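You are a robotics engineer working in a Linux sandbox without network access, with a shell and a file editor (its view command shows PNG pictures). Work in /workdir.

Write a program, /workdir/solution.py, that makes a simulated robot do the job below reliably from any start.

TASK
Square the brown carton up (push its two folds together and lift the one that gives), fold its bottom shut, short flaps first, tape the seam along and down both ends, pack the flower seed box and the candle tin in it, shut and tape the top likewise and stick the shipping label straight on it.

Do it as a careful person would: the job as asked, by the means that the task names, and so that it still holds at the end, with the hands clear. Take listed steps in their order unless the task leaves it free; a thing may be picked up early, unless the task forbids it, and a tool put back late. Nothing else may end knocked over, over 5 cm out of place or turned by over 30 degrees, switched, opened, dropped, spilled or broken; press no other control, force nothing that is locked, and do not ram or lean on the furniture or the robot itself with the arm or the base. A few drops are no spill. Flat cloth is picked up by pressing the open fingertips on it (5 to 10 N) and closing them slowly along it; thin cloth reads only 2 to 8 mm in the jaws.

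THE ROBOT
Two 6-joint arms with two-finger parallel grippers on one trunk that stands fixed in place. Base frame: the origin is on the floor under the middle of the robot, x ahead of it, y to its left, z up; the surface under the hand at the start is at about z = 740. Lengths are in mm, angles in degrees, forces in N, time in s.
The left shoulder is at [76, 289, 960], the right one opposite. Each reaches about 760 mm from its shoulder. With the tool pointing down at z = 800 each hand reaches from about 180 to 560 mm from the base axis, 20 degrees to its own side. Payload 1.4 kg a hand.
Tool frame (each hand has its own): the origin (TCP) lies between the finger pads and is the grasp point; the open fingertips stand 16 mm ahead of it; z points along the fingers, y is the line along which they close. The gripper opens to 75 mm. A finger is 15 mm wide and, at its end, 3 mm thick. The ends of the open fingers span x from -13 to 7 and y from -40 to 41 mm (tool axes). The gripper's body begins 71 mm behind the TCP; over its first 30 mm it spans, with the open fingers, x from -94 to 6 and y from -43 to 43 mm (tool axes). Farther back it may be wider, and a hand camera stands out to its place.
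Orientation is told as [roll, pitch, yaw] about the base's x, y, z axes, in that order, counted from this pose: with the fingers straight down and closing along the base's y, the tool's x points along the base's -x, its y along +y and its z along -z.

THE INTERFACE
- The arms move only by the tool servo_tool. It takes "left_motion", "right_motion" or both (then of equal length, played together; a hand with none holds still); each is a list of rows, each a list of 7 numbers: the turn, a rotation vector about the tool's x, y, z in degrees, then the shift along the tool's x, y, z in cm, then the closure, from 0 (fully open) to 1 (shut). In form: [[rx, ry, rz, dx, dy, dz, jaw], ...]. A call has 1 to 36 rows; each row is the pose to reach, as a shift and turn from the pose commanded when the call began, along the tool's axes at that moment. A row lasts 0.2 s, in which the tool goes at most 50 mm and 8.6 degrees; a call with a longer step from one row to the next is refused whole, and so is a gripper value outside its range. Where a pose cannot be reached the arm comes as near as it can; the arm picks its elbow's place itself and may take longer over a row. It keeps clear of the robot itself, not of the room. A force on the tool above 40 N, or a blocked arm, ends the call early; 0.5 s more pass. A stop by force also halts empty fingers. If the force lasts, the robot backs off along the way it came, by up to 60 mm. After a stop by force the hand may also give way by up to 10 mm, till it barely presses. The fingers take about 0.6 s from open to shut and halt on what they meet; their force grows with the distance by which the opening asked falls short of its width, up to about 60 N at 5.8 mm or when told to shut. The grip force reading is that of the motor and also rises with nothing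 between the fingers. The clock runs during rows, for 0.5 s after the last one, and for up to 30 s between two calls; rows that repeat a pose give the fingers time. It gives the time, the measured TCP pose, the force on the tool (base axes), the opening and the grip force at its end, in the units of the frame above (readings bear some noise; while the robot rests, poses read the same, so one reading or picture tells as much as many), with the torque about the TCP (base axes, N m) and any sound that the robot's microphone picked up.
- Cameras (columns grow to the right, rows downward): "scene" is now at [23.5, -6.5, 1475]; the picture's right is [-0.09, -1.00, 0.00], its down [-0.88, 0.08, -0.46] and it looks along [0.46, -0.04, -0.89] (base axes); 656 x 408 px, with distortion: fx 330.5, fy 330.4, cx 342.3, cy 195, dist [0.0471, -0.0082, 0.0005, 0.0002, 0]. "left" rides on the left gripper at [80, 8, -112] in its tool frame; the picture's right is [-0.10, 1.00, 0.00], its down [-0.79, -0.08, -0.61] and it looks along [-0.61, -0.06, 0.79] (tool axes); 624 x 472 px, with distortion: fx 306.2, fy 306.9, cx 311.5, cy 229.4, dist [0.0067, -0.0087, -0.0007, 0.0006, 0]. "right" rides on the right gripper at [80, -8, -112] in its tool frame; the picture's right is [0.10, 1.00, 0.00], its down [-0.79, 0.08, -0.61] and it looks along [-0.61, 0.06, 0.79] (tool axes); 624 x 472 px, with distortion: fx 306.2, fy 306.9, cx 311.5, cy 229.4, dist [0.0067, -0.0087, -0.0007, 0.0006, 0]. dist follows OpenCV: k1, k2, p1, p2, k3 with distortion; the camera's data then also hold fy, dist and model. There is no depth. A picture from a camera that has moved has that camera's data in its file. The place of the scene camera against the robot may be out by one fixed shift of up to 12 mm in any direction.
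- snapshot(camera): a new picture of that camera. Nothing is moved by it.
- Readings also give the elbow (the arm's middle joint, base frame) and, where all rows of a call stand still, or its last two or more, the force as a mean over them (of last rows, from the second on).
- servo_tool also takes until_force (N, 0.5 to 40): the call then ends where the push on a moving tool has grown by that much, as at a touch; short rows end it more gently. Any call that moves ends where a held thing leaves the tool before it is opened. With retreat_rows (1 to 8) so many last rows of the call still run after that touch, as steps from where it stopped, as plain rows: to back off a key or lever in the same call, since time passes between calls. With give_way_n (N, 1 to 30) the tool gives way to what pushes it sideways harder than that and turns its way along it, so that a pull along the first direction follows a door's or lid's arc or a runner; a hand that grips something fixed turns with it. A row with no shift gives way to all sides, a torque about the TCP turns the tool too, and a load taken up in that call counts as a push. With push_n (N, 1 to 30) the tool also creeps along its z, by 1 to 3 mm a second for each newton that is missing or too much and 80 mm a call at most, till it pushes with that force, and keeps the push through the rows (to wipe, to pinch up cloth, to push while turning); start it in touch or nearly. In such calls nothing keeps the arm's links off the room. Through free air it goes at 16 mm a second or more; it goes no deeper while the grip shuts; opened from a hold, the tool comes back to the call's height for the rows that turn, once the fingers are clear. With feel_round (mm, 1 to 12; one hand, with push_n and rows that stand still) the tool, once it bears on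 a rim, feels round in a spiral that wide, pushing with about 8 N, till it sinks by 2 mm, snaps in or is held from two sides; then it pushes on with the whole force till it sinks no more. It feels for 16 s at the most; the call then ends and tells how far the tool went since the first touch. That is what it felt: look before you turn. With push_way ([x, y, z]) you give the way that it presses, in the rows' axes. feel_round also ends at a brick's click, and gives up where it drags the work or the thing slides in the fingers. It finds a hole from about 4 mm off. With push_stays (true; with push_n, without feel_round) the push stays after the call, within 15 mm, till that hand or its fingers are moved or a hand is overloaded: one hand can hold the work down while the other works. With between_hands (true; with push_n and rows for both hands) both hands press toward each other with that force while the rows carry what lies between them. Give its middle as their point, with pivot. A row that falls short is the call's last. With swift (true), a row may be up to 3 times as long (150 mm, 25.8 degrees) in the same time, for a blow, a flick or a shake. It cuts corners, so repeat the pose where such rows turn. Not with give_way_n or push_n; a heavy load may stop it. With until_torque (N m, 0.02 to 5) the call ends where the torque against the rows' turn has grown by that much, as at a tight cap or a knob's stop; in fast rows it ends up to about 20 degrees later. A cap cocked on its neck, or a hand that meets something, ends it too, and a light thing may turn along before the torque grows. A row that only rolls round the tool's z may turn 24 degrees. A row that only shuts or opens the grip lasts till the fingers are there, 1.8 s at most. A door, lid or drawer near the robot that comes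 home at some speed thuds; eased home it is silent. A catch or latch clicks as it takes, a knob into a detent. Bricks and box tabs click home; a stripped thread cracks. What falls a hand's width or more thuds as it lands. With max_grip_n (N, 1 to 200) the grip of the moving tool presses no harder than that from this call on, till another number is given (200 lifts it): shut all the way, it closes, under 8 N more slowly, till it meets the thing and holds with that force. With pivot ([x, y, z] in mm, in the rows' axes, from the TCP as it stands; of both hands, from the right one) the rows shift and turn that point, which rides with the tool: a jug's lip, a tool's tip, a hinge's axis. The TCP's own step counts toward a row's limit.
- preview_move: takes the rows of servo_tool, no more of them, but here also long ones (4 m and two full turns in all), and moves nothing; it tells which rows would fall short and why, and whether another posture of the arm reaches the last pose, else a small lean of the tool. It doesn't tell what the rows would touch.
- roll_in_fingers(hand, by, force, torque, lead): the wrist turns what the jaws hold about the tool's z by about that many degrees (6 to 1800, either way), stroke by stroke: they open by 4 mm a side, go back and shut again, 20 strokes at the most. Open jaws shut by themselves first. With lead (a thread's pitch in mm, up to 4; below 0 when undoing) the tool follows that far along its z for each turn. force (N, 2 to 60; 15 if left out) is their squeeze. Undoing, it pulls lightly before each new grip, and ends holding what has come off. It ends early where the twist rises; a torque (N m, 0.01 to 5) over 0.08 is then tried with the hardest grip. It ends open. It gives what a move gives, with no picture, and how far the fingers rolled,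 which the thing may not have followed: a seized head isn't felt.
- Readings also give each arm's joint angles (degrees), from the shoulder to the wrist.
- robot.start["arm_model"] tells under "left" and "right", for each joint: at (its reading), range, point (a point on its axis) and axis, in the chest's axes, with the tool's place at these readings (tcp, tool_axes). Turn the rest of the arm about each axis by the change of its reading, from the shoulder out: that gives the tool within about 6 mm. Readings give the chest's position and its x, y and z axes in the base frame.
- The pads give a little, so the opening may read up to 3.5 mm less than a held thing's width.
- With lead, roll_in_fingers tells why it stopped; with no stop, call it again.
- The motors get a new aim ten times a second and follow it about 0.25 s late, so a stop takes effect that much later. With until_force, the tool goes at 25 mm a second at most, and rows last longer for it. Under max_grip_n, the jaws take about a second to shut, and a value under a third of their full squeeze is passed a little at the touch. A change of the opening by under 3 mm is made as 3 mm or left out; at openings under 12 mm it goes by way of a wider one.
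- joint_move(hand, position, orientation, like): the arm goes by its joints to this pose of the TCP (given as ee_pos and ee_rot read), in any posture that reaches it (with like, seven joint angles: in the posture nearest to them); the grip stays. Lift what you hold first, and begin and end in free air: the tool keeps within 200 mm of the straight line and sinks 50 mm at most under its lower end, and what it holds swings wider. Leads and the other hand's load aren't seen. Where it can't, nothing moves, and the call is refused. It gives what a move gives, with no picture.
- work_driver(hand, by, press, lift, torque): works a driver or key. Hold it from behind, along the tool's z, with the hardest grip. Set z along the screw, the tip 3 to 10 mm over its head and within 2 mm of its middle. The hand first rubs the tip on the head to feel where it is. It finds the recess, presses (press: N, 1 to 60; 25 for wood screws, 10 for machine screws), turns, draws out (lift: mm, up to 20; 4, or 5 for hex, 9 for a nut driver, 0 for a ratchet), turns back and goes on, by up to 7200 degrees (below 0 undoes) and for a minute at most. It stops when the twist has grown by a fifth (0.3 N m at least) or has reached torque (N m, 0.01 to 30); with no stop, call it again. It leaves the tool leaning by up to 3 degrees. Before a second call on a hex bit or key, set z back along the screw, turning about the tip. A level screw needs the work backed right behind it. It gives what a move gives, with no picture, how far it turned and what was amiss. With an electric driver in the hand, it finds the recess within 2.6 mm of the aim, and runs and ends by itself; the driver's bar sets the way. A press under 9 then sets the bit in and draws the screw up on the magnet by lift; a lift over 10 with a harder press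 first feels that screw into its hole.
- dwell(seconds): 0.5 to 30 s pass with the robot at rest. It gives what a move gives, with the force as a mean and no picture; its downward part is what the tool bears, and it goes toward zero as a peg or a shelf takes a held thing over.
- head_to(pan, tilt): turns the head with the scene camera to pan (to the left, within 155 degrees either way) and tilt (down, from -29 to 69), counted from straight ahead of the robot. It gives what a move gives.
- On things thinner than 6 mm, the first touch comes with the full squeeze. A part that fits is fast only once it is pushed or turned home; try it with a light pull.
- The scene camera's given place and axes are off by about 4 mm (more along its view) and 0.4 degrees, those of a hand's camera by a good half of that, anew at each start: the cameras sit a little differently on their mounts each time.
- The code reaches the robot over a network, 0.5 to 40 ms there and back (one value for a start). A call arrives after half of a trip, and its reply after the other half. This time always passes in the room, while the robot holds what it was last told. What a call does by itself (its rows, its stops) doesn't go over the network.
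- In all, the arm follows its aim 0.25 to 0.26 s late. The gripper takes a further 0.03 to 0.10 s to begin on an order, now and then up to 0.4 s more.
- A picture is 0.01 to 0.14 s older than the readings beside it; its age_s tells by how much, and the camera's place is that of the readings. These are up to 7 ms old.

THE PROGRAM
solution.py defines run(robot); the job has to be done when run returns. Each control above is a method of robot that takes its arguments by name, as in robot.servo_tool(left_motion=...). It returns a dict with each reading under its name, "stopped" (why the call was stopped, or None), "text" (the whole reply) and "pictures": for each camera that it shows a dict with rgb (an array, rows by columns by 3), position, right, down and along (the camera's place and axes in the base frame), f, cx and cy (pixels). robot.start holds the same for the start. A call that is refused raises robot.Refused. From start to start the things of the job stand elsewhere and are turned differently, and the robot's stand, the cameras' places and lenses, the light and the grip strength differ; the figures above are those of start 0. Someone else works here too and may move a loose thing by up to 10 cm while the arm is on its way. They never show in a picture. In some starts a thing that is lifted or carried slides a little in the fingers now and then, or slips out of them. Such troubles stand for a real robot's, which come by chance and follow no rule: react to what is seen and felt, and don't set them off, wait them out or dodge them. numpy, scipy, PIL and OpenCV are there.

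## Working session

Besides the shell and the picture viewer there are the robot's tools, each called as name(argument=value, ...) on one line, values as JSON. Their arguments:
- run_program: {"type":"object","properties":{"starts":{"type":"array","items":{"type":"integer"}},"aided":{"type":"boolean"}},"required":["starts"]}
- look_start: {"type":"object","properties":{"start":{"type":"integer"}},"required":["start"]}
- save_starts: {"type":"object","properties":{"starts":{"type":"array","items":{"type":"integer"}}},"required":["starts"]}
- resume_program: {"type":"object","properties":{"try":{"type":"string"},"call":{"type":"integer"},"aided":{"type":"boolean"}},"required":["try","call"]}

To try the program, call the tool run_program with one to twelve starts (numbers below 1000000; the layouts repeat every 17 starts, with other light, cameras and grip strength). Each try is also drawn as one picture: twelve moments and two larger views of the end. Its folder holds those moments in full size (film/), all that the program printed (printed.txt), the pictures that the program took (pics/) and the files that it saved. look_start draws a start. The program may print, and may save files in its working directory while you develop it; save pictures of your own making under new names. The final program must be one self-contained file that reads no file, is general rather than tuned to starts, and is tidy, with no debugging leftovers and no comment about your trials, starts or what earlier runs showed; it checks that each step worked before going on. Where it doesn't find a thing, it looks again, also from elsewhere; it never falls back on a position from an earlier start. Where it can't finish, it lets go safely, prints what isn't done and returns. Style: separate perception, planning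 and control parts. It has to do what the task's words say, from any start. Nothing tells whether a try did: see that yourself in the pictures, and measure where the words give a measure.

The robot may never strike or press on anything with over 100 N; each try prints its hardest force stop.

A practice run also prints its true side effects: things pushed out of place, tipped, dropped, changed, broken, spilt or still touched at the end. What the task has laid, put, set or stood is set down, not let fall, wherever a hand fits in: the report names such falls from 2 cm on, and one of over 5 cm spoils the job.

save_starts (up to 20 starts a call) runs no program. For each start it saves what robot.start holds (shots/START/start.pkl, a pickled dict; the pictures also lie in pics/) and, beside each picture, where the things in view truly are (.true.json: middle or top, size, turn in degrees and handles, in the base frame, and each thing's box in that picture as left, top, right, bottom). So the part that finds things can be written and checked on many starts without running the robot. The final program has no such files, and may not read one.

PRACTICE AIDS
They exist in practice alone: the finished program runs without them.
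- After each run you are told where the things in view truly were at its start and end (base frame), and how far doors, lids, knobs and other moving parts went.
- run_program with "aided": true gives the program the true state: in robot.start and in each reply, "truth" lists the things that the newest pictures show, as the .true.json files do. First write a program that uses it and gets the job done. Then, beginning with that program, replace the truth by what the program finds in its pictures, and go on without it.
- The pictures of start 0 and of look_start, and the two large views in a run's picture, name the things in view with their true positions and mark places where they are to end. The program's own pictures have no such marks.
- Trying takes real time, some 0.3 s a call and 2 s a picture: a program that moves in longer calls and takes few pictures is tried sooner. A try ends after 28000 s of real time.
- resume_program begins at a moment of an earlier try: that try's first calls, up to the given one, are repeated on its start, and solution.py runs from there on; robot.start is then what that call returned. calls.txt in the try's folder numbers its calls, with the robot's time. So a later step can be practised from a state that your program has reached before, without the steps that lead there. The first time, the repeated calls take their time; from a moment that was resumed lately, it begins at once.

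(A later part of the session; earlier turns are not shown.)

```bash
cd /workdir && sed -n 481,942p src/e_job.py
```

```text
        def begin(out):
            return arc_pose(flat, corner - 8, 150, out) if corner else lift_pose(flat, 267 + out / 4, 2 * out - 28)

        self.go('left', stop(-132, 60), 0)
        self.go('right', begin(45), 7)
        rig.move(dict(left=stop(-127, 12), right=begin(20)), 15)
        rig.settle(*HANDS)
        self.confirm()
        rig.move(dict(left=stop(-127, 0), right=begin(20 if corner else 13.5)), 3, push=dict(left=-2 * Z, right=-1 * Z))
        if not corner:
            rig.move(dict(left=stop(-113, 1), right=lift_pose(flat, 264, -1)), rows=6,
                     push=dict(left=6 * along - 4 * Z, right=-6 * along - 2 * Z))
            rig.move(dict(left=stop(-113, 1), right=lift_pose(flat, 264, 10)), rows=4,
                     push=dict(left=self.squeeze * (along - 0.35 * Z), right=-self.squeeze * along))
            self.squeeze = min(self.squeeze + 4, 27)
        for angle, force in ((12, 12), (25, 6), (45, 3), (70, 1), (90, 0)):
            if angle > corner:
                rig.move(dict(left=stop(-113, 1), right=arc_pose(flat, angle, np.interp(angle, (45, 90), (150, 143)))), 10,
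                         push=dict(left=force * along - 4 * Z, right=-force * along))
        rig.move(dict(right=arc_pose(flat, 95, 141, 6)), rows=3, push=dict(right=-4 * Z))
        rig.move(dict(left=stop(-113, 2)), push=dict(left=0 * Z))
        rig.move(dict(left=stop(-150, 3)), 8)
        rig.move(dict(left=[stop(-190, 90), stop(-260, 150)]), 25)
        for angle in (110, 125, 137):
            rig.move(dict(right=arc_pose(flat, angle, 143)), 8, push=dict(right=-4 * Z if angle < 120 else -3 * Z))
        rig.dwell(17)
        rig.move(dict(right=[arc_pose(flat, angle, 143) for angle in (130, 115, 100, 90)]), 10, push=dict(right=-1 * Z))
        rig.move(dict(right=[arc_pose(flat, 80, 170), lift_pose(flat, 200, 200)]), 10, push=dict(right=0 * Z))
        self.state, self.carton.frame = 'lying', flat @ spin(90)
        return False

    def tip_up(self, goal, far, height):
        """Pinches the upper flap and tips the carton onto its far end; the flap stays in the hand."""
        rig = self.rig
        tipping = Tipping(self.carton.frame, goal, far, height)
        self.go('right', flap_ready(tipping.frame, height, 55), 45)
        rig.move(dict(right=flap_ready(tipping.frame, height, 7)))
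        rig.settle('right')
        self.confirm()
        rig.move(dict(right=[flap_ready(tipping.frame, height, 7, 55), tipping.at(0)]), 15)
        if not 1.5 < rig.grip('right', 15) < 7:
            raise Trouble('the flap is not between the fingers')
        rig.play(dict(right=[tipping.at(share) for share in np.linspace(0, 1, 25)[1:]]))
        rig.move(dict(right=shift(0, 0, -20) @ tipping.at(1)), 4)

    def leave_flap(self, hand):
        arm = self.rig.arm[hand]
        self.rig.jaws(hand, 25)
        self.rig.move({hand: off_flap(arm, arm.goal, [*self.tall, *BODY])}, 20)

    def invert(self):
        if self.observe('lying', 'inverted') == 'inverted':
            return True
        self.tip_up(self.places.bottom_across @ spin(90), LONG_TIP, SHORT + CARD / 2)
        self.state, self.carton.frame = 'inverted', self.places.bottom_across
        self.leave_flap('right')
        return False

    # Shutting an end.

    @property
    def leans(self):
        """How far the two long flaps were last seen to lean in."""
        return [angle if angle > 7 else 0.0 for angle in self.carton.extra[2:]]

    def relocate(self, place, within=22):
        """Tells whether the carton is at a place; if not, takes it there, aiming past it once it has fallen short."""
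        start = self.carton.frame
        place = facing(place, yaw_of(start))
        off = apart(start, place)
        if off < within + 6 * np.clip(self.nudges - 1, 0, 4):
            self.nudges = 0
            return True
        goal = blend(start, place, 1 + min(self.nudges, 1) * 14 / off)
        self.slide(goal) if min(self.leans) > STANDING else self.lead(goal)
        self.nudges += 1
        return False

    def lead(self, place):
        """Leads the carton over the table by a standing flap."""
        rig, tall = self.rig, [*self.tall, *BODY]
        grips = flap_grips(self.state == 'upright', self.leans)
        hand, grip, way = plan_lead(rig.arm, self.carton.frame, place, grips, tall, self.at_table())
        self.go(hand, off_flap(rig.arm[hand], way[0] @ grip, tall), 35)
        rig.settle(hand)
        self.confirm()
        rig.move({hand: way[0] @ grip}, 15)
        if not 1.5 < rig.grip(hand, 15) < 7:
            raise Trouble('the flap is not between the fingers')
        self.draw(hand, way)

    def draw(self, hand, way):
        """Takes the carton along a way by the flap that the hand holds, and lets go."""
        rig, arm = self.rig, self.rig.arm[hand]
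        self.carton.frame = way[-1]
        rig.play({hand: list(way @ inv(way[0]) @ arm.goal)})
        self.leave_flap(hand)

    def slide(self, goal):
        """Slides the carton by its folded long flaps; untaped, they press on the fingers by their own spring."""
        rig, start = self.rig, facing(self.carton.frame, yaw_of(goal))
        hand, hold = plan_slide(rig.arm, start, goal, SHUT_TOP[self.state == 'upright'], [*self.tall, *BODY])
        self.go(hand, shift(0, 0, 75) @ start @ hold, OPENING)
        rig.settle(hand)
        self.confirm()
        down = np.interp(min(self.leans), (58, 75), (0, -9)) * Z
        rig.move({hand: start @ hold}, 8)
        rig.press(**{hand: down})
        rig.press(**{hand: down + 3 * (goal[:3, 3] - start[:3, 3]) / max(apart(goal, start, 0), 30)})
        rig.move({hand: goal @ hold}, 8, 3)
        rig.move({hand: shift(0, 0, 6) @ goal @ hold}, rows=4, push={hand: 0 * Z})
        self.carton.frame = goal
        rig.move({hand: shift(0, 0, 75) @ goal @ hold}, 15)

    def bend(self, fold, **roles):
        """Pushes flaps over step by step, harder where a hand stays behind; gives the angle at which they stuck, if they did."""
        rig = self.rig
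        fold.roles.update(roles)
        pushing = [hand for hand in HANDS if fold.roles[hand] == 'push']
        for mark in (-8, 0):
            rig.move({hand: fold.at(hand, mark) for hand in HANDS}, 12, rows=2, gaps={hand: fold.gap(hand, mark) for hand in HANDS},
                     push=fold.balanced(dict.fromkeys(pushing, 0 * Z)))
        pushes = {hand: (4.5 if fold.short else 7) * fold.way(hand, 0) for hand in pushing}
        for begin, end in zip(fold.marks, fold.marks[1:]):
            marks = np.linspace(begin, end, int((end - begin) / 5) + 1)[1:]
            ways = {hand: fold.way(hand, end) for hand in pushing}
            pushes = {hand: rotv(SIDE[hand] * (end - begin) * fold.frame[:3, 0]) @ pushes[hand] for hand in pushing}
            rig.play(*[{hand: [part(hand, mark) for mark in marks] for hand in HANDS} for part in (fold.at, fold.gap)], fold.balanced(pushes))
            rig.insist(ways, 9 if fold.short or end < 30 else 12, fold.balanced)
            pushes = {hand: rig.arm[hand].push for hand in pushing}
            behind = max(rig.arm[hand].lag @ ways[hand] for hand in pushing)
            if behind > (22 if end > 150 else 14):
                back = {hand: fold.at(hand, min(end - behind, 35)) for hand in HANDS}
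                rig.move(back, 8, rows=5, gaps=dict.fromkeys(pushing, 35), push=dict.fromkeys(HANDS, 0 * Z))
                rig.move({hand: shift(0, 0, 50 if hand in pushing else 75) @ back[hand] for hand in HANDS}, 12)
                return end - behind

    def fold(self, short, upright, leans):
        """Folds the short flaps together or the long ones in turn, and holds them a while, as the creases set slowly.

        Tells whether it did, and how far the flaps should lean now.
        """
        rig = self.rig
        fold, plain = Folding(self.carton.frame, short, upright, leans), Folding(self.carton.frame, short, upright)
        for hand in HANDS[::-1]:
            self.go(hand, fold.ready(hand), fold.gap(hand, -15))
        rig.settle(*HANDS, tries=1)
        self.confirm()
        rig.move({hand: fold.at(hand, -12) for hand in HANDS})
        rig.settle(*HANDS)
        second, first = sorted(HANDS, key=fold.leans.get)
        for roles in [{}] if short else [{second: 'back'}, {first: 'hold', second: 'push'}]:
            stuck = self.bend(fold, **roles)
            if stuck is not None:
                return False, [max(0.6 * (fold.touch(hand, stuck)[0] - 8), fold.leans[hand]) for hand in HANDS]
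        rig.dwell(20 if short else 6)
        rig.play({hand: [plain.at(hand, mark) for mark in np.linspace(fold.marks[-1], 70, 9)[1:]] for hand in HANDS},
                 dict.fromkeys(HANDS, 10), dict.fromkeys(HANDS, 0 * Z))
        rig.move({hand: plain.ready(hand) for hand in HANDS}, 20)
        return True, (70, 70) if short else (48, 48)

    def fold_end(self, upright):
        self.observe('upright' if upright else 'inverted')
        across, along = (self.places.top_across, self.places.top_along) if upright else (self.places.bottom_across, self.places.bottom_along)
        if min(self.flaps) > 45 and min(self.leans) > 25:
            self.short_leans, self.strips = (0, 0), 0
            return True
        if not self.flaps[0]:
            if self.relocate(across):
                done, self.short_leans = self.fold(True, upright, np.minimum(self.short_leans, 70))
                self.flaps = (88 * done, 0, 0)
        elif self.relocate(along):
            _, leans = self.fold(False, upright, self.leans)
            self.flaps = (88, *leans) if max(leans) > 10 else (0, 0, 0)
        return False

    def gun_stop(self):
        """The place beside the carton where the gun is turned upright and level again."""
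        return on_table(390, self.carton.frame[1, 3] - 250, 0)

    def gun_ease(self, frames):
        return comfort(self.rig.right, shift(0, 0, 35) @ np.array(frames) @ GUN_GRIP, GUN_IN_HAND, [*self.tall, *self.carton_blocks(), *BODY])

    def gun_way(self):
        """Hand poses that carry the gun level and low from its place toward the carton."""
        frames = np.array([self.gun_home, *line(self.gun_home, self.gun_stop(), 12, 2)])
        ease = self.gun_ease(frames)
        return list(shift(0, 0, 35) @ frames[:1 + np.argmax(np.r_[ease[1:] < min(ease[0], 6) - 1, True])] @ self.holding['right'][1])

    def handy_near(self, gun):
        """The frame next to this one in which the gun is easiest to take."""
        steps = np.array(list(product((-18, 0, 18), (-18, 0, 18), range(-16, 17, 8))), float)
        frames = [on_table(*(place_of(gun) + step)) for step in steps]
        return frames[np.argmax(np.minimum(self.gun_ease(frames), 14) - 0.1 * np.linalg.norm(steps, axis=1))]

    def drag_gun(self, goal):
        """Drags the gun by its handle toward a frame, as far as one grip allows."""
        rig = self.rig
        frames = np.array([shift(0, 0, 80) @ self.gun, self.gun, *line(self.gun, goal, 8, 3)])
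        ease = {hand: comfort(arm, frames @ HANDLE_GRIPS[:, None], hand_balls(55), [*self.tall, *self.carton_blocks(), *BODY])
                for hand, arm in rig.arm.items()}
        least = {hand: np.minimum.accumulate(ease[hand].clip(max=14), 1) for hand in HANDS}
        worth = {hand: least[hand].clip(min=0).mean(1) - 20 * np.abs(HANDLE_GRIPS[:, 2, 1]) for hand in HANDS}
        hand = max(HANDS[::-1], key=lambda hand: worth[hand].max())
        i = worth[hand].argmax()
        grip, way = HANDLE_GRIPS[i], frames[2:][least[hand][i, 2:] > 2]
        if not len(way):
            raise Trouble('the tape gun is out of reach')
        self.grip_gun(hand, grip, 18)
        rig.move({hand: way[-1] @ grip}, 8, 3)
        rig.insist({hand: unit(rig.arm[hand].lag)}, 8)
        rig.press(2, **{hand: 0 * Z})
        rig.jaws(hand, 55)
        rig.move({hand: shift(0, 0, 80) @ way[-1] @ grip}, 20)

    def fetch_gun(self):
        """Tells whether the gun lies so that it can be taken for taping; if not, drags it nearer."""
        self.gun = self.find('tape gun', find_gun).frame
        if self.gun_home is None:
            self.gun_home = self.handy_near(self.gun)
        if self.gun_ease(self.gun) > min(self.gun_ease(self.gun_home) - 5, 7):
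            return True
        self.drag_gun(self.gun_home)
        return False

    def grip_gun(self, hand, grip, force):
        rig = self.rig
        self.gun = self.reach_for(hand, 'tape gun', gun_shape, self.gun, shift(0, 0, 80) @ grip, grip, 55)
        rig.settle(hand, tries=1)
        if not 12 < rig.grip(hand, force) < 36:
            raise Trouble('the tape gun is not between the fingers')

    def take_gun(self):
        rig = self.rig
        self.grip_gun('right', GUN_GRIP, 200)
        self.holding['right'] = None, GUN_GRIP
        back = inv(GUN_GRIP)
        rig.right.carry(carried_balls(GUN_GRIP, GUN_BALLS), (*apply(back, (20, -5, 28)), 4.3), apply(back, ROLLER))
        rig.move(dict(right=shift(0, 0, 35) @ self.gun @ GUN_GRIP), 7)

    def carry_gun(self, way):
        """Joins a low way at its nearest pose and follows it."""
        rig = self.rig
        first = np.argmin([apart(rig.right.goal, T) for T in way])
        obstacles = [TABLE_TOP, *self.tall, *feeder_blocks(self.feeder), *self.carton_blocks()]
        rig.travel('right', way[first], obstacles, gentle=True)
        rig.play(dict(right=way[first:]))

    def put_gun_back(self):
        rig = self.rig
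        goal = self.gun_home @ self.holding['right'][1]
        self.carry_gun(self.gun_way()[::-1])
        if rig.right.lag[2] > -6:
            rig.settle('right')
        rig.move(dict(right=shift(0, 0, -1) @ goal), 5)
        rig.right.carry()
        rig.move(dict(right=goal), rows=2)
        self.release('right', 45)
        self.gun = self.gun_home
        rig.move(dict(right=shift(0, 0, 80) @ goal), 20)

    def tape_end(self, upright):
        self.observe('upright' if upright else 'inverted')
        carton, empty = facing(self.carton.frame, 0), self.overview()
        laid = tape_length(empty, carton, SHUT_TOP[upright]) if self.strips and np.mean(self.carton.extra[2:]) > 70 else 0
        if not self.fetch_gun():
            return False
        if laid > LONG + 35 and apart(self.gun, self.gun_home) < 25:
            return True
        if self.strips > 3:
            raise Trouble('the tape does not hold')
        if laid <= LONG + 35 and not self.relocate(self.places.top_along if upright else self.places.bottom_along, 32):
            return False
        self.take_gun()
        if laid <= LONG + 35:
            self.carry_gun(self.gun_way())
            taping = Taping(self.rig, carton, upright, [LOW_THINGS, *self.tall], laid)
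            taping.start(empty)
            self.holding['right'] = None, taping.grip
            self.confirm()
            self.strips += 1
            self.flaps = (88, 75, 75)
            taping.lay(NEAR_SLOPE - 4 * (laid > LONG))
            self.flaps = (88, 90, 90)
        self.put_gun_back()
        return False

    # Turning the carton over.

    def tumble(self):
        """Lifts the carton's near end between a pad of each hand, so that it swings onto the far one."""
        rig, carton = self.rig, facing(self.carton.frame, 0)
        for hand in HANDS[::-1]:
            self.go(hand, pads(carton, -88, 195, 55, 18)[hand], OPENING)
        rig.move(pads(carton, *TUMBLE[0], 12), 15)
        rig.settle(*HANDS)
        self.confirm()
        rig.move(pads(carton, *TUMBLE[0], -2), rows=3)
        rig.move(pads(carton, *TUMBLE[0]), rows=4, push={hand: -4 * side * carton[:3, 1] for hand, side in SIDE.items()})
        for where in TUMBLE[1:]:
            rig.move(pads(carton, *where), 8, 3)
        self.state, self.carton.frame = 'tumbled', carton @ shift(35, 0, 0)
        rig.move(pads(carton, 25, 198, 80, 3), rows=4, push=dict(left=0 * Z, right=0 * Z))
        rig.move(pads(carton, 25, 205, 80, 15), 10)
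        rig.move(pads(carton, 15, 260, 70, 30), 20)

    def turn_over(self):
        """The carton on its end has nearly the outline of one that is bottom up; the tape on its top tells them apart."""
        self.flaps = (0, 0, 0) if self.state == 'upright' else (88, 90, 90)
        if self.state == 'tumbled':
            seam = facing(self.fit_carton(self.overview(), 'inverted').frame, 0)
            self.state = 'inverted' if tape_length(self.overview(), seam, SHUT_TOP[False]) > LONG - 30 else 'tumbled'
        state = self.observe('upright', 'tumbled') if self.state == 'upright' else self.observe(self.state)
        if state == 'inverted':
            self.tumble()
        elif state == 'tumbled':
            middle, place = self.places.bottom_along, self.places.top_across
            self.tip_up(middle, CLOSED_END, LONG + CARD / 2)
            self.state = 'upright'
            self.draw('right', carton_way(middle, place, self.at_table()))
        return state == 'upright'

    # The label.

    def room_for_label(self):
        """The nearest place for the carton at which it is not in the way of the hand that takes the label."""
        carton = facing(self.carton.frame, 0)

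        def worth(aside):
            frame = shift(0, aside, 0) @ carton
            ease = min(plan_label(self.rig.arm, self.feeder, shift(0, short, 0) @ frame, self.tall)[0] for short in (0, -20 * np.sign(aside)))
            return ease + min(carton_room([frame], self.fixtures()) - 15, 0) - 0.01 * abs(aside) - 6 * bool(aside)

        return shift(0, max((0, *range(-150, -29, 20), *range(30, 211, 20)), key=worth), 0) @ carton

    def take_label(self):
        """Pinches the label where it overhangs its feeder and peels it off."""
        rig = self.rig
        self.feeder = self.find('shipping label', find_feeder, 0.6).frame
        place = self.room_for_label()
        if apart(place, self.carton.frame, 0) > 1:
            return self.slide(place)
        _, hand, style = plan_label(rig.arm, self.feeder, place, self.tall)
        self.feeder = self.approach(hand, 'shipping label', feeder_shape, self.feeder, label_pose(BASE, -90, FEEDER_TOP + 75, 45, style), 26)
        edge = find_label(rig.look(hand), self.feeder) @ shift(-57, 0, FEEDER_TOP)
        rig.move({hand: [label_pose(edge, -42, 30, 34, style), label_pose(edge, -40, 6, 28, style)]}, 20)
        rig.creep(hand, [label_pose(edge, x, 5, 27, style) for x in (-32, -24, -16, -9, 0)])
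        if abs(rig.arm[hand].lag[2]) > 7 or rig.grip(hand, 15) > 3.5:
            rig.jaws(hand, 26)
            rig.move({hand: label_pose(edge, -30, 7, 30, style)}, 8)
            raise Trouble('the fingers have missed the label')
        rig.move({hand: [label_pose(edge, x, z, 30, style) for x, z in PEEL]}, 6)
        rig.arm[hand].carry(np.array([(0, 0, 60, 45.0)]))
        self.label_hand, self.label_pressed = (hand, style), False
        self.rest[hand] = label_pose(on_table(420, place[1, 3] + 330 * SIDE[hand], 0), 0, 240, 30, style)
        stayed = refine(self.overview(), label_shape(FEEDER_TOP), self.feeder)
        if stayed.quality > 0.7 and apart(stayed.frame, self.feeder) < 40:
            self.label_gone(hand)
            raise Trouble('the label has not come off its feeder')

    def label_gone(self, hand):
        self.rig.arm[hand].carry()
        self.rest, self.label_hand = dict(PARK), None

    def dab(self, hand, label, meanwhile=lambda: None):
        """Presses the label down point by point; something else may be done while the first point is pinned."""
        rig = self.rig
        points, _ = dab_poses(rig.arm[hand], label, self.tall)
        rig.travel(hand, shift(0, 0, 40) @ points[0], self.in_transit(), 0)
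        rig.settle(hand)
        for i, point in enumerate(points):
            rig.move({hand: [shift(0, 0, 20) @ point, point]}, 10)
            rig.press(**{hand: -5 * Z})
            if i == 0:
                meanwhile()
            rig.press(2, **{hand: 0 * Z})
            rig.move({hand: shift(0, 0, 20) @ point}, 12)
        self.label_pressed = True

    def lay_label(self):
        """Lowers the hanging label onto the top; the other hand pins it while the first lets go."""
        rig = self.rig
        hand, style = self.label_hand
        spot = label_spot(self.carton.frame, hand)
        over = spot @ shift(-49, 0, 0)

        def let_go():
            rig.jaws(hand, 14)
            rig.move({hand: [label_pose(over, x, z, 30, style) for x, z in ((-10, 16), (-20, 15), (-35, 18))]}, 5)
            rig.move({hand: shift(-10, 60 * SIDE[hand], 35) @ rig.arm[hand].goal}, 12)
            self.park(hand)

        self.go(hand, label_pose(over, 0, 95, 30, style), gentle=True)
        rig.settle(hand)
        self.confirm()
        rig.move({hand: label_pose(over, 0, 17, 30, style)}, 6)
        self.label_gone(hand)
        self.dab(OTHER[hand], spot, let_go)

    def label(self):
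        self.observe('upright')
        carton = facing(self.carton.frame, 0)
        guesses = [carton @ shift(x, y, 0) for x in range(-40, 41, 10) for y in range(-50, 51, 10)]
        stuck = search(self.overview(), label_shape(SHUT_TOP[True]), guesses)
        x, y, yaw = place_of(inv(carton) @ stuck.frame)
        if stuck.quality < 0.5 or abs(x) > 70 or abs(y) > 60:
            self.lay_label() if self.label_hand else self.take_label()
            return False
        if not self.label_pressed:
            self.dab('left' if stuck.frame[1, 3] > 0 else 'right', carton @ shift(x, y, SHUT_TOP[True]))
            return False
        if abs(wrap(yaw, 180)) > 8:
            print('the label is not straight')
        return True

    # Getting out of trouble.

    def withdraw(self):
        """Lifts the hands clear of the work and sets down what they hold."""
        rig = self.rig
        for hand, arm in rig.arm.items():
            if hand in self.holding and (arm.width < 8 or not arm.gripping):
                self.release(hand, OPENING)
            if apart(arm.pose, self.rest[hand]) > 60:
                arm.goal, arm.push = arm.pose, np.zeros(3)
                keep = hand in self.holding or self.rest[hand] is not PARK[hand]
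                rig.move({hand: arm.pose}, rows=4, gaps=None if keep else {hand: max(arm.gap, min(arm.width + 12, OPENING))})
                rig.move({hand: shift(0, 0, 50) @ arm.goal @ shift(0, 0, -30)}, 15)
        for hand, (item, _) in list(self.holding.items()):
            self.put_down(hand) if item else self.put_gun_back()
        self.view = None
        self.park()

    def attempt(self, step):
        troubles = 0
        for _ in range(14):
            try:
                if step():
                    return True
            except Trouble as trouble:
                print('trouble:', trouble)
                troubles += 1
                for _ in range(3):
                    try:
                        self.withdraw()
                        break
                    except Trouble as more:
                        print('trouble:', more)
                if troubles > 4:
                    break
        return False


def run(robot):
    job = Job(robot)
    steps = job.steps()
    for i, (_, step) in enumerate(steps):
        if not job.attempt(step):
            print('not done:', '; '.join(name for name, _ in steps[i:]))
            return
    print('done')
```

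View /workdir/runs/103_start82/film.png

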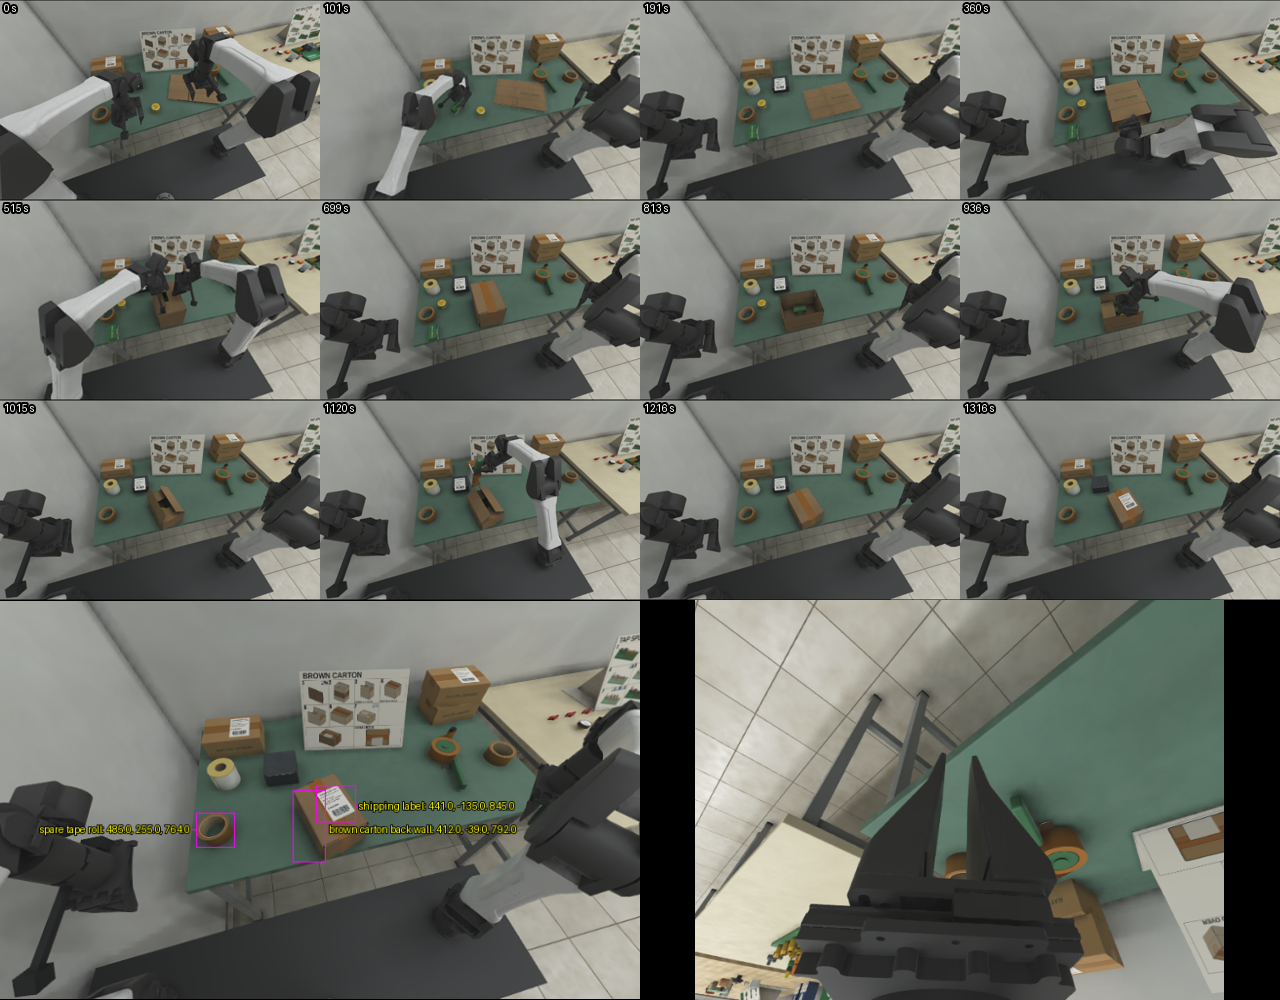

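```bash
cd /workdir && cat dev/lg.sh; cat dev/wrap.py; ls runs/103_start82 | head -30; grep -n -i "block" runs/103_start82/calls.txt runs/103_start82/log.txt | head; cat runs/103_start82/printed.txt | cut -c1-600
```

```text
#!/bin/bash
# lg.sh run [from step] [to step]: compact log
awk -v a="${2:-0}" -v b="${3:-99}" '/== step/{s=$5} s>=a && s<=b' /workdir/runs/$1*/log.txt | sed -E 's/ +/ /g; s/\[ /[/g; s/\. / /g; s/\.\]/]/g' | awk '{k=$0; sub(/^[0-9]+ [0-9]+s /,"",k); if(k!=p) print; p=k}' | cut -c1-200


# ---- dev wrapper
import pickle, os, time, traceback
np.set_printoptions(precision=1, suppress=True, linewidth=200)
LOG = open('log.txt', 'w')
def log(*a):
    print(f'{CLOCK[0]} {CLOCK[1]:.0f}s', *a, file=LOG, flush=True)
CLOCK = [0, 0.0]
TRUTH = {}
class Proxy:
    def __init__(s, robot): s._r = robot; s.start = robot.start; s.Refused = robot.Refused
    def __getattr__(s, n):
        f = getattr(s._r, n)
        def call(**k):
            r = f(**k); CLOCK[0] += 1
            if 'time_s' in r: CLOCK[1] = r['time_s']
            if n == 'preview_move' and 'fall short' in r['text']: log('SHORT', r['text'][:170])
            if n == 'servo_tool' and 'out of reach' in r['text']: log('REACH', r['text'][r['text'].index('out of reach') - 11:][:190].split(chr(10))[0])
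            if n == 'joint_move': log('RESYNC', k['hand'])
            if r.get('stopped'): log('STOP', r['stopped'][:150])
            if r.get('heard') and r['heard'] not in ('rip', 'snap'): log('HEARD', r['heard'])
            if n == 'snapshot':
                TRUTH.update({t['name']: t for t in r.get('truth') or []}); s.last = r
                if k['camera'] == 'scene' and r.get('truth'): log('   pic', brief(r['truth']))
            if n == 'servo_tool':
                s.forces = {h: np.array(r[h + '_force']) for h in HANDS}
                for h in HANDS:
                    if np.linalg.norm(s.forces[h]) > 28: log('FORCE', h, ints(s.forces[h]), 'at', ints(r[h + '_ee_pos']), 'q', ints(r[h + '_joint angles']))
            return r
        return call
def brief(truth):
    out = {}
    for t in truth:
        n = t['name']
        if 'now' in t:
            k = ''.join(x[0] for x in n.split()[2:4]).upper().replace('W', 'w'); v = t['now']
            if k == 'Bw': v = 180 - v
            if k[1] == 'w': k = 'w'
            if abs(v) > 1.5: out[k] = f'{k}={v:.0f}'
        elif n == 'brown carton': out['~'] = f"c{[int(x) for x in t['centre']]} y{t['yaw']:.0f} t{t['tilt']}"
    return ' '.join(out[k] for k in sorted(out))
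def true_of(name):
    t = TRUTH.get(name)
    return vec(*t['centre'][:2], t['yaw']) if t else None
def traced(cls, name, show):
    f = getattr(cls, name)
    def g(self, *a, **k):
        r = f(self, *a, **k); m = show(self, r, *a, **k)
        if m is not None: log(name, *m)
        return r
    setattr(cls, name, g)
traced(Job, 'find', lambda j, r, name, *a, **k: (name, place_of(r.frame), np.round(r.extra), f'q{r.quality:.2f}', *(['true', true_of(name)] if name in TRUTH else [])))
traced(Job, 'approach', lambda j, r, hand, name, *a: (hand, name, place_of(r)))
traced(Job, 'observe', lambda j, r, *a: (r,) if len(a) > 1 else None)
traced(Rig, 'held_up', lambda g, r, hand, by: (ints(g.arm[hand].lag),))
traced(Rig, 'grip', lambda g, r, hand, f: (hand, r))
traced(Rig, 'insist', lambda g, r, ways, *a, **k: [f'{g.arm[h].push @ w:.0f}N {g.arm[h].lag @ w:.0f}/{ints(g.arm[h].lag)}' for h, w in ways.items()])
traced(Calibration, 'extended', lambda _, r, *a: (lambda c: (c.places[-1] - true_of('brown carton') if TRUTH else c.places[-1], ''.join(n[0] for n in r[1]), 'L', c.x[:6], c.x[6:9], round(c.x[15], 1), 'R', c.x[16:22], c.x[22:25], round(c.x[31], 1), round(c.x[38], 3)))(r[0]))
traced(Job, 'plan_places', lambda j, r: ([place_of(getattr(j.places, k)).round().astype(int).tolist() for k in ('flat', 'bottom_across', 'bottom_along', 'top_across', 'top_along')],))
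traced(Job, 'best_grip', lambda j, r, hand, item, *a: (hand, item.name, round(r[1], 1)))
traced(Taping, 'roll', lambda t, r, x, z, *a, **k: (round(x), z, (t.roller() - [0, 0, t.top]).round(), ''.join(w[0] for w in r)))
_find_label, _plan_label = find_label, plan_label
def find_label(v, f):
    r = _find_label(v, f); log('label', place_of(r), 'z', round(r[2, 3] - TABLE, 1)); return r
_refine, _tape_length, _find_roller = refine, tape_length, find_roller
def tape_length(*a):
    r = _tape_length(*a); log('tape length', round(r - LONG)); return r
def find_roller(*a):
    r = _find_roller(*a); log('roller off', r); return r
def refine(*a, **k):
    r = _refine(*a, **k)
    import sys
    if sys._getframe(1).f_code.co_name in ('confirm', 'approach', 'descend', 'find_roller'): log('  refit', f'q{r.quality:.2f} d{apart(r.frame, a[2]):.0f}')
    return r
STEP = [0]
def ints(v): return ','.join(str(int(round(x))) for x in v)
traced(Rig, 'play', lambda g, r, paths, *a, **k: [f"{h[0].upper()} {ints(apply(g.arm[h].pose, g.arm[h].point))} lag {ints(g.arm[h].lag)} F {ints(g.robot.forces[h])} |" for h in paths] if STEP[0] in VERBOSE else None)
def touch(g, r, paths, *a, **k):
    tips = {h: apply(g.arm[h].goal, (1.5, 0, 15))[2] - TABLE for h in paths}
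    if len(paths) == 2 and max(tips.values()) < 2 and g.left.push[2] < -1.5:
        return ['TOUCH'] + [(apply(g.arm[h].pose, (1.5, 0, 15)) - apply(g.arm[h].goal, (1.5, 0, 15)) * (1, 1, 0) - TABLE * Z) for h in HANDS]
traced(Rig, 'play', touch)
_settle = Rig.settle
def settle(g, *hs, **k):
    try: _settle(g, *hs, **k)
    except Trouble: log('settle', *[(h, ints(g.arm[h].goal[:3, 3]), 'lag', ints(g.arm[h].lag), ints(g.arm[h].q - g.arm[h].offset)) for h in hs]); raise
Rig.settle = settle
_print = print
def print(*a, **k):
    if 'file' not in k: log('!!', *a)
    _print(*a, **k)
class Pick(pickle.Pickler):
    def persistent_id(s, o):
        if isinstance(o, Proxy): return 'robot'
        if callable(o) and getattr(o, '__name__', '') in globals() and not isinstance(o, type): return o.__name__
        if isinstance(o, type) and globals().get(o.__name__) is o: return o.__name__
        if isinstance(o, View): return 'None'
def run(robot):
    robot = Proxy(robot); first = 0
    if robot.start['time_s'] > 0.5:
        class Un(pickle.Unpickler):
            def persistent_load(s, n): return robot if n == 'robot' else None if n == 'None' else globals()[n]
        first, CLOCK[:], job = Un(open(RESUME, 'rb')).load()
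        fresh = make_items()
        for a, b in zip(job.items, fresh): a.way, a.lean, a.force, a.off_middle = b.way, b.lean, b.force, b.off_middle
        if first <= 6: job.rig.calibration.tips = {}
        job.rest = dict(PARK)
        job.__dict__.setdefault('nudges', 0); job.__dict__.setdefault('short_leans', (0, 0)); job.__dict__.setdefault('label_pressed', False)
        if 'fixup' in globals(): fixup(job)
    else:
        job = Job(robot)
    steps = job.steps()
    for i, (name, step) in list(enumerate(steps))[first:LAST]:
        Pick(open(f'state{i}.pkl', 'wb')).dump((i, CLOCK, job))
        STEP[0] = i; log('== step', i, name); _print(f'[{i}:{CLOCK[0]}]', end=' ')
        try:
            if not job.attempt(step):
                print('not done:', name); return
        except Exception:
            print(traceback.format_exc()[-700:]); return
    Pick(open(f'state{i + 1}.pkl', 'wb')).dump((i + 1, CLOCK, job))
    print('end', CLOCK)
calls.txt
film
film.png
log.txt
pics
printed.txt
solution.py
state0.pkl
state1.pkl
state10.pkl
state11.pkl
state12.pkl
state13.pkl
state14.pkl
state15.pkl
state16.pkl
state17.pkl
state2.pkl
state3.pkl
state4.pkl
state5.pkl
state6.pkl
state7.pkl
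state8.pkl
state9.pkl
runs/103_start82/log.txt:36:81 115s STOP stopped in row 25 (left hand): the arm was blocked; the commanded pose is now the measured one
runs/103_start82/log.txt:38:82 116s !! trouble: stopped in row 25 (left hand): the arm was blocked
[0:0] [1:6] [2:55] [3:55] trouble: stopped in row 25 (left hand): the arm was blocked
[4:105] [5:148] [6:192] [7:238] [8:289] [9:315] [10:485] [11:684] [12:752] [13:798] [14:846] [15:1120] [16:1293] end [1400, 1315.7]
```

```bash
cd /workdir && sed -n 1,330p src/c_planning.py
```

```text
# ======================================================================================== planning

FINGER = ((16, -4, 3), (0, -20, 7), (-18, -40, 13), (-35, -60, 19), (-55, -80, 26), (-72, -90, 28))
NOTHING = np.zeros((0, 4))
SHUT_TOP = {False: LONG_TIP + CLOSED_END, True: 2 * CLOSED_END + 1}


def hand_balls(gap):
    """Balls (x, y, z, radius) in the tool frame that cover the hand."""
    balls = []
    for (z, back, thick), side in product(FINGER, (-1, 1)):
        balls += [(x, side * (gap + thick) / 2, z - 1, 1) for x in np.linspace(back, 6, 2 - back // 35)[1:-1]]
        balls += [(x, side * (gap / 2 + t), z - 1, 1) for x in (back, 6) for t in (0, thick)]
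    balls += [(x, y, z, 2) for x in (-92, -44, 4) for y in (-41, 0, 41) for z in (-74, -92)]
    balls += [(-44, 0, z, 33) for z in (-110, -140)]
    balls += [(x, 0, -115, 10) for x in (5, 25, 45, 65)] + [(88, y, -116, 17) for y in (-6, 6)]
    return np.array(balls, float)


def arm_balls(model, q, balls):
    """Centres and radii of the balls that cover a tool and, last, its arm, for joint angles (..., 6)."""
    T, joints = model.chain(q)
    tool = np.einsum('...ij,nj->...ni', T[..., :3, :3], balls[:, :3]) + T[..., None, :3, 3]
    weights, radii = [], []
    for link, shares, radius in ((0, (0.4, 0.7, 1), 55), (1, (0.25, 0.5, 0.75, 1), 45), (2, (0.5, 1), 42)):
        weights += [np.eye(4)[link] * (1 - s) + np.eye(4)[link + 1] * s for s in shares]
        radii += [radius] * len(shares)
    return np.concatenate([tool, np.array(weights) @ joints], -2), np.r_[balls[:, 3], radii]


def arm_solids(model, q, gap, carried, own):
    """Convex solids that cover what a camera sees of an arm; own tells that it is this hand's camera."""
    T, joints = model.chain(q)
    solids = [np.array([(x, side * (gap / 2 + t), z + 2) for z, back, thick in FINGER for x in (back - 2, 9) for t in (-2, thick + 2)])
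              for side in (-1, 1)]
    solids.append(corners((-97, -max(46, gap / 2 + 31), -95), (9, max(46, gap / 2 + 31), -68)))
    if own:
        return [apply(T, solid) for solid in solids]
    solids += [corners((-80, -36, -170), (-8, 36, -92)), corners((0, -24, -134), (106, 24, -98))]
    solids += [corners(ball[:3] - ball[3], ball[:3] + ball[3]) for ball in carried]
    cube = corners((-42,) * 3, (42,) * 3)
    return [apply(T, solid) for solid in solids] + [np.vstack([a + cube, b + cube]) for a, b in zip(joints, joints[1:])]


class Block:
    """A box-shaped obstacle between two corners given in its frame."""

    def __init__(self, frame, low, high):
        self.back = inv(frame @ shift(*(vec(*low) + vec(*high)) / 2))
        self.half = np.abs(vec(*high) - vec(*low)) / 2

    def distance(self, points):
        d = np.abs(apply(self.back, points)) - self.half
        return np.linalg.norm(np.maximum(d, 0), axis=-1) + np.minimum(d.max(-1), 0)


class OtherArm:
    """An arm as an obstacle for the other one."""

    def __init__(self, model, q, gap, carried):
        balls = [(x, side * (gap / 2 + y), z, r) for side in (-1, 1)
                 for x, y, z, r in ((-3, 2, 4, 14), (-15, 5, -25, 25), (-55, 8, -62, 36), (-15, 8, -65, 32))]
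        balls += [(-44, 0, -105, 45), (-44, 0, -140, 36), (20, 0, -115, 14), (50, 0, -115, 14), (88, 0, -116, 25), *carried]
        self.centres, self.radii = arm_balls(model, q, np.array(balls, float))

    def distance(self, points):
        square = (points ** 2).sum(-1)[..., None] - 2 * points @ self.centres.T + (self.centres ** 2).sum(-1)
        return (np.sqrt(np.maximum(square, 0)) - self.radii).min(-1)


STAND, MAST = BODY = [Block(BASE, (-300, -428, 0), (158, 428, 856)), Block(BASE, (-100, -60, 850), (20, 60, 1550))]
TABLE_TOP = Block(BASE, (150, -1000, 600), (1000, 1000, TABLE))
LOW_THINGS = Block(BASE, (150, -1000, 600), (1000, 1000, TABLE + 85))


def poster_blocks(frame):
    """The leaning poster and the parcels at the back of the table."""
    return [Block(frame @ pose((0, 0, 0), ry(28)), (0, -220, 0), (300, 220, 320)),
            Block(BASE, (frame[0, 3] + 120, -1000, 0), (1200, 1000, TABLE + 200))]


def wall_block(edge):
    """The wall that may stand beyond the table's left edge."""
    return Block(BASE, (-500, edge + 60, 0), (1500, edge + 500, 2000))


def feeder_blocks(frame):
    return [Block(frame, (-33, -60, 0), (85, 60, FEEDER_TOP)), Block(frame, (-57, -38, FEEDER_TOP - 3), (0, 38, FEEDER_TOP + 1))]


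def roll_blocks(frame, height=55):
    return [Block(frame @ spin(turn), (-53, -15, 0), (53, 15, height)) for turn in range(0, 180, 30)]


def gun_blocks(frame):
    return [Block(frame, (-153, -27, 0), (-25, -6, 42)), Block(frame, (70, -63, 0), (153, 0, 56)), *roll_blocks(frame @ shift(39, 8, 0))]


def carton_block(frame, height):
    return Block(frame, (-115, -80, 0), (115, 80, height))


def carton_room(frames, obstacles):
    """How far the standing carton keeps from obstacles in all of these frames."""
    outline = patch((-115, -80), (115, 80))
    points = np.vstack([apply(frame, outline + z * Z) for frame in frames for z in (20, FEEDER_TOP)])
    return min(obstacle.distance(points).min() for obstacle in obstacles)


def self_room(model, q):
    """How far the hand is from where the robot stops it, short of its stand and of its own upper arm."""
    guarded = np.array([(0, 30, 0, 22), (0, -30, 0, 22), (-33, 15, -68, 59), (-33, -15, -68, 59), (85, 0, -114, 20), (-44, 0, -150, 49)])
    centres = arm_balls(model, q, guarded)[0][..., :len(guarded), :]
    joints, shares = model.chain(q)[1], np.linspace(0, 1, 7)[:, None]
    upper = joints[..., :1, :] * (1 - shares) + joints[..., 1:2, :] * shares
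    from_arm = np.linalg.norm(centres[..., None, :] - upper[..., None, :, :], axis=-1).min(-1) - 45
    from_foot = np.linalg.norm(np.maximum(centres - model.foot, (-np.inf, -np.inf, 0)), axis=-1) - 54
    return (np.min([STAND.distance(centres), from_arm, from_foot], 0) - guarded[:, 3]).min(-1)


def clearances(arm, q, balls, obstacles):
    """Distance of an arm from the robot itself and from each obstacle (last axis), for joint angles (..., 6)."""
    centres, radii = arm_balls(arm.model, q, balls)
    return np.stack([self_room(arm.told, q - arm.offset) - 12, *[(o.distance(centres) - radii).min(-1) for o in obstacles]], -1)


def comfort(arm, poses, balls, obstacles):
    """How well an arm takes poses (..., 4, 4): the least of its joints' margin in degrees and its clearance in mm."""
    q = arm.model.ik(poses)
    unstretched = (q[..., 2] - 15) / 3
    return np.min([arm.model.margin(q - arm.offset), unstretched, clearances(arm, q, balls, obstacles).min(-1)], 0)


def best_of(arm, options, costs, gap, obstacles, enough=10.0):
    """Index and comfort of the best among lists of poses; a cost weighs like a degree or mm of comfort."""
    ease = comfort(arm, np.array(options), hand_balls(gap), obstacles).min(-1)
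    best = int(np.argmax(np.minimum(ease, enough) + 2 * np.minimum(ease, 2) - np.asarray(costs, float)))
    return best, ease[best]


def find_route(arm, q0, q1, balls, obstacles, margin):
    """Joint angles of a free way from q0 to q1 and by how much it misses the margin; a cross-entropy search."""
    model = arm.model
    ends = np.minimum(clearances(arm, np.array([q0, q1]), balls, obstacles) - 1, margin)
    places = model.fk(np.array([q0, q1]))[:, :3, 3]
    knots = vec(0, 0.12, 0.37, 0.63, 0.88, 1)
    spread = np.array([np.interp(np.linspace(0, 1, 33), knots, w) for w in np.eye(6)]).T
    straight = q0 + knots[:, None] * (q1 - q0)
    low, high = model.lo + arm.offset + 4, model.hi + arm.offset - 4

    def judge(ways):
        q = spread @ ways
        away = np.linalg.norm(model.fk(q)[..., None, :3, 3] - places, axis=-1)
        need = np.minimum((ends + 0.25 * away[..., None]).min(-2), margin)
        short = np.maximum(need - clearances(arm, q, balls, obstacles), 0).max(-1)
        return short.max(-1), np.sqrt((np.diff(ways, axis=-2) ** 2).sum((-1, -2))) + 4 * short.sum(-1) + 10 * short.max(-1)

    best, (miss, _) = straight, judge(straight)
    random = np.random.default_rng(0)
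    for width in (12, 25, 40):
        mean, sigma = straight[1:-1], np.full((4, 6), float(width))
        for turn in range(12):
            if miss < 2 and (turn == 0 or turn > 4):
                break
            noise = 0.7 * random.normal(size=(30, 4, 6)) + 0.7 * random.normal(size=(30, 1, 6))
            ways = np.repeat(straight[None], 30, 0)
            ways[:, 1:-1] = np.clip(mean + sigma * noise, low, high)
            ways[0] = best
            misses, costs = judge(ways)
            order = np.argsort(costs)[:6]
            best, miss = ways[order[0]], misses[order[0]]
            mean, sigma = ways[order, 1:-1].mean(0), 0.5 * sigma + 0.5 * ways[order, 1:-1].std(0)
    return best, miss


def rows_along(model, way, step, turn):
    """Tool poses, one a row, along a way given by joint angles."""
    fine = np.concatenate([np.linspace(a, b, 20, endpoint=False) for a, b in zip(way, way[1:])] + [way[-1:]])
    T = model.fk(fine)
    turned = np.degrees(np.linalg.norm(np.diff(T[:, :3, :3], axis=0), axis=(1, 2)) / math.sqrt(2))
    effort = np.maximum(np.linalg.norm(np.diff(T[:, :3, 3], axis=0), axis=1) / step, turned / turn)
    effort = np.r_[0, np.cumsum(np.maximum(effort, np.abs(np.diff(fine, axis=0)).max(1) / (1.3 * turn)) + 1e-6)]
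    shares = np.linspace(0, 1, math.ceil(1.15 * effort[-1]) + 2)[1:]
    marks = effort[-1] * (shares - 0.08 * np.sin(2 * math.pi * shares))
    return list(model.fk(np.column_stack([np.interp(marks, effort, column) for column in fine.T])))


# Poses of the hands for each piece of work, in the frame of the thing that is worked on.

PARK = dict(left=pose((215, 300, 1000), from_rpy((0, -5, 0))), right=pose((200, -520, 990), from_rpy((0, -5, -50))))
CAMERA, SIGHT = vec(80, 0, -112), unit((-0.3, 0, 0.95))


def dipped(heading, pitch, roll=0.0):
    """Tool axes that point along a heading and down by pitch, the camera on the lower side."""
    return rz(heading) @ ry(pitch) @ aim(X, -Z) @ rz(roll)


def fingertip(frame, point, R):
    """The pose that puts the tip of the shut fingers at a point of a frame."""
    return frame @ pose(np.asarray(point, float) - R @ vec(1.5, 0, 15), R)


def pad(frame, point, R, y):
    """The pose that puts the end of the finger pad that stands at y in the tool at a point of a frame."""
    return frame @ pose(np.asarray(point, float) - R @ vec(1.5, y, 15.5), R)


def heading_from(arm, point):
    return math.degrees(math.atan2(point[1] - arm.model.foot[1], point[0] - arm.model.foot[0]))


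def viewing_poses(arm, target, obstacles, count, distances=(250, 400)):
    """Poses, as different as can be, from which a hand's camera looks at a point without the arm being stretched."""
    random = np.random.default_rng(count)
    heading = heading_from(arm, target)
    poses = []
    for turn, pitch, roll, distance in random.uniform((-60, 45, -80, distances[0]), (60, 88, 80, distances[1]), (600, 4)):
        R = dipped(heading + turn, pitch, roll)
        poses.append(pose(target - distance * R @ SIGHT - R @ CAMERA, R))
    poses = np.array(poses)
    q = arm.model.ik(poses)
    ease = np.minimum(arm.model.margin(q), clearances(arm, q, hand_balls(OPENING), obstacles).min(-1) / 4)
    ease = np.minimum(ease, q[:, 2] - 50)
    good = np.argsort(-ease)[:max(3 * count, int((ease > 9).sum()))]
    marks = q[good] * (1.5, 1, 1, 0.5, 1, 0.5)
    chosen = [0]
    while len(chosen) < count:
        chosen.append(int(np.linalg.norm(marks[:, None] - marks[chosen], axis=-1).min(1).argmax()))
    return list(poses[good[sorted(chosen, key=lambda i: marks[i, 0])]])


def drag_pose(arm, flat, spot, height, pitch):
    point = apply(flat, (*spot, height))
    return fingertip(BASE, point, dipped(heading_from(arm, point), pitch))


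def plan_drag(arms, start, goal, obstacles):
    """The spot and the pitch of each fingertip on the flat carton; the right one alone if the left does not reach it."""
    def touch(hand, spot):
        pitches = (65, 58, 50)
        options = [[drag_pose(arms[hand], frame, spot, z, pitch) for frame in (start, goal) for z in (8, 60)] for pitch in pitches]
        best, ease = best_of(arms[hand], options, (0, 1, 3), 0, obstacles, 8)
        return min(ease, 8), (spot, pitches[best])

    pairs = [(touch('left', (75 - u, -v)), touch('right', (75 + u, v))) for u, v in ((125, 0), (145, 50), (160, 100))]
    (reach, left), (_, right) = max(pairs, key=lambda pair: sum(ease + 0.15 * pitch for ease, (_, pitch) in pair))
    if reach < 4 and apart(start, goal, 0) > 120:
        return dict(right=touch('right', (75, 0))[1])
    return dict(left=left, right=right)


def stop_pose(flat, u, z, style):
    """The left fingertip as a stop at the fold that stays down."""
    tilt, heading, v = style
    s, c = sincos(tilt)
    return fingertip(flat, (u, v, z), rz(heading) @ aim((s, 0, -c), -Y))


def lift_pose(flat, u, z, tilt=45.0):
    """The right fingertips at the fold that lifts."""
    s, c = sincos(tilt)
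    return fingertip(flat, (u, 0, z), aim(rz(-15) @ (-s, 0, -c), rz(-5) @ -Y))


def arc_pose(flat, angle, radius, out=5.0):
    """The right fingertips on the rising wall; past the upright they stand steeper."""
    s, c = sincos(angle)
    return lift_pose(flat, 110 + radius * c + out * s, CARD + radius * s - out * c, min(45, 72 - 0.3 * angle))


def flap_ready(frame, height, lift, depth=96.0):
    """The right hand before the upper flap of a carton whose open end faces the robot."""
    return frame @ pose((-51 - depth, 0, height + lift), ry(24) @ aim(X, -Y))


class Tipping:
    """Tips a carton whose open end faces the robot onto its far end, by the upper flap."""

    def __init__(self, frame, goal, far, height):
        self.frame, self.far, self.height = frame, far, height
        self.end = goal @ shift(-far - height / 2, 0, 0)

    def at(self, share):
        frame = blend(self.frame, self.end, share)
        hinge = apply(frame @ pose((self.far, 0, 0), ry(90 * share)), (-51 - self.far, 0, self.height))
        R = frame[:3, :3] @ ry(24 + 61 * share)
        return pose(hinge - 51 * R @ X + np.interp(share, (0, 0.3, 0.6), (0, 2, 22)) * Z, R @ aim(X, -Y))


class Folding:
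    """Two facing flaps and a finger's pad at each; the frame's y runs across their hinges.

    A hand's role is to push its flap over, to back the carton at the foot of its flap, or to hold its flap down.
    """

    def __init__(self, carton, short, upright, leans=(0, 0)):
        self.short, self.leans, self.roles = short, dict(zip(HANDS, leans)), dict.fromkeys(HANDS, 'push')
        self.frame = facing(carton @ spin(90 if short else 0), 0)
        self.half = 110.0 if short else 75.0
        self.hinge = (CLOSED_END if upright else LONG_TIP) + (SHORT_HINGE if short else LONG_HINGE)
        self.marks = (0, 20, 35, 50, 65, *((90, 115, 140, 158) if short else (88,)))

    def angle(self, hand, mark):
        """A flap that leans to begin with keeps ahead of the mark."""
        return mark + np.interp(mark, (0, self.marks[-1]), (self.leans[hand], 0))

    def touch(self, hand, mark):
        """The flap's angle, the pad's distance from the hinge, the hand's outward lean and pitch, and the jaws' opening."""
        if self.roles[hand] == 'back':
            return self.leans[hand] + 2 * min(mark, 0), 25, 12, 58, 42
        if self.roles[hand] == 'hold':
            return 89, 43, 33, 71, 10
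        angle = self.angle(hand, mark)
        lean = np.interp(angle, (0, 80, 110, 150), (12, 28, 25, 3))
        if self.short:
            return angle, np.interp(angle, (35, 75), (54, 48)), lean, 70, np.interp(angle, (90, 125), (42, 10))
        return angle, np.interp(angle, (35, 80), (58, 45)), lean, 58, np.interp(angle, (68, 105), (42, 10))

    def gap(self, hand, mark):
        return self.touch(hand, mark)[-1]

    def at(self, hand, mark):
        side, (angle, radius, lean, pitch, gap) = SIDE[hand], self.touch(hand, mark)
        s, c = sincos(angle)
        across = self.half - radius * s + 4 * c - np.interp(angle, (90, 150), (0, 3))
        return pad(self.frame, (-8, side * across, self.hinge + radius * c + 4 * s), rx(-side * lean) @ dipped(0, pitch), side * gap / 2)

    def way(self, hand, mark):
        return self.frame[:3, :3] @ rx(SIDE[hand] * self.angle(hand, mark)) @ (-SIDE[hand] * Y)
```

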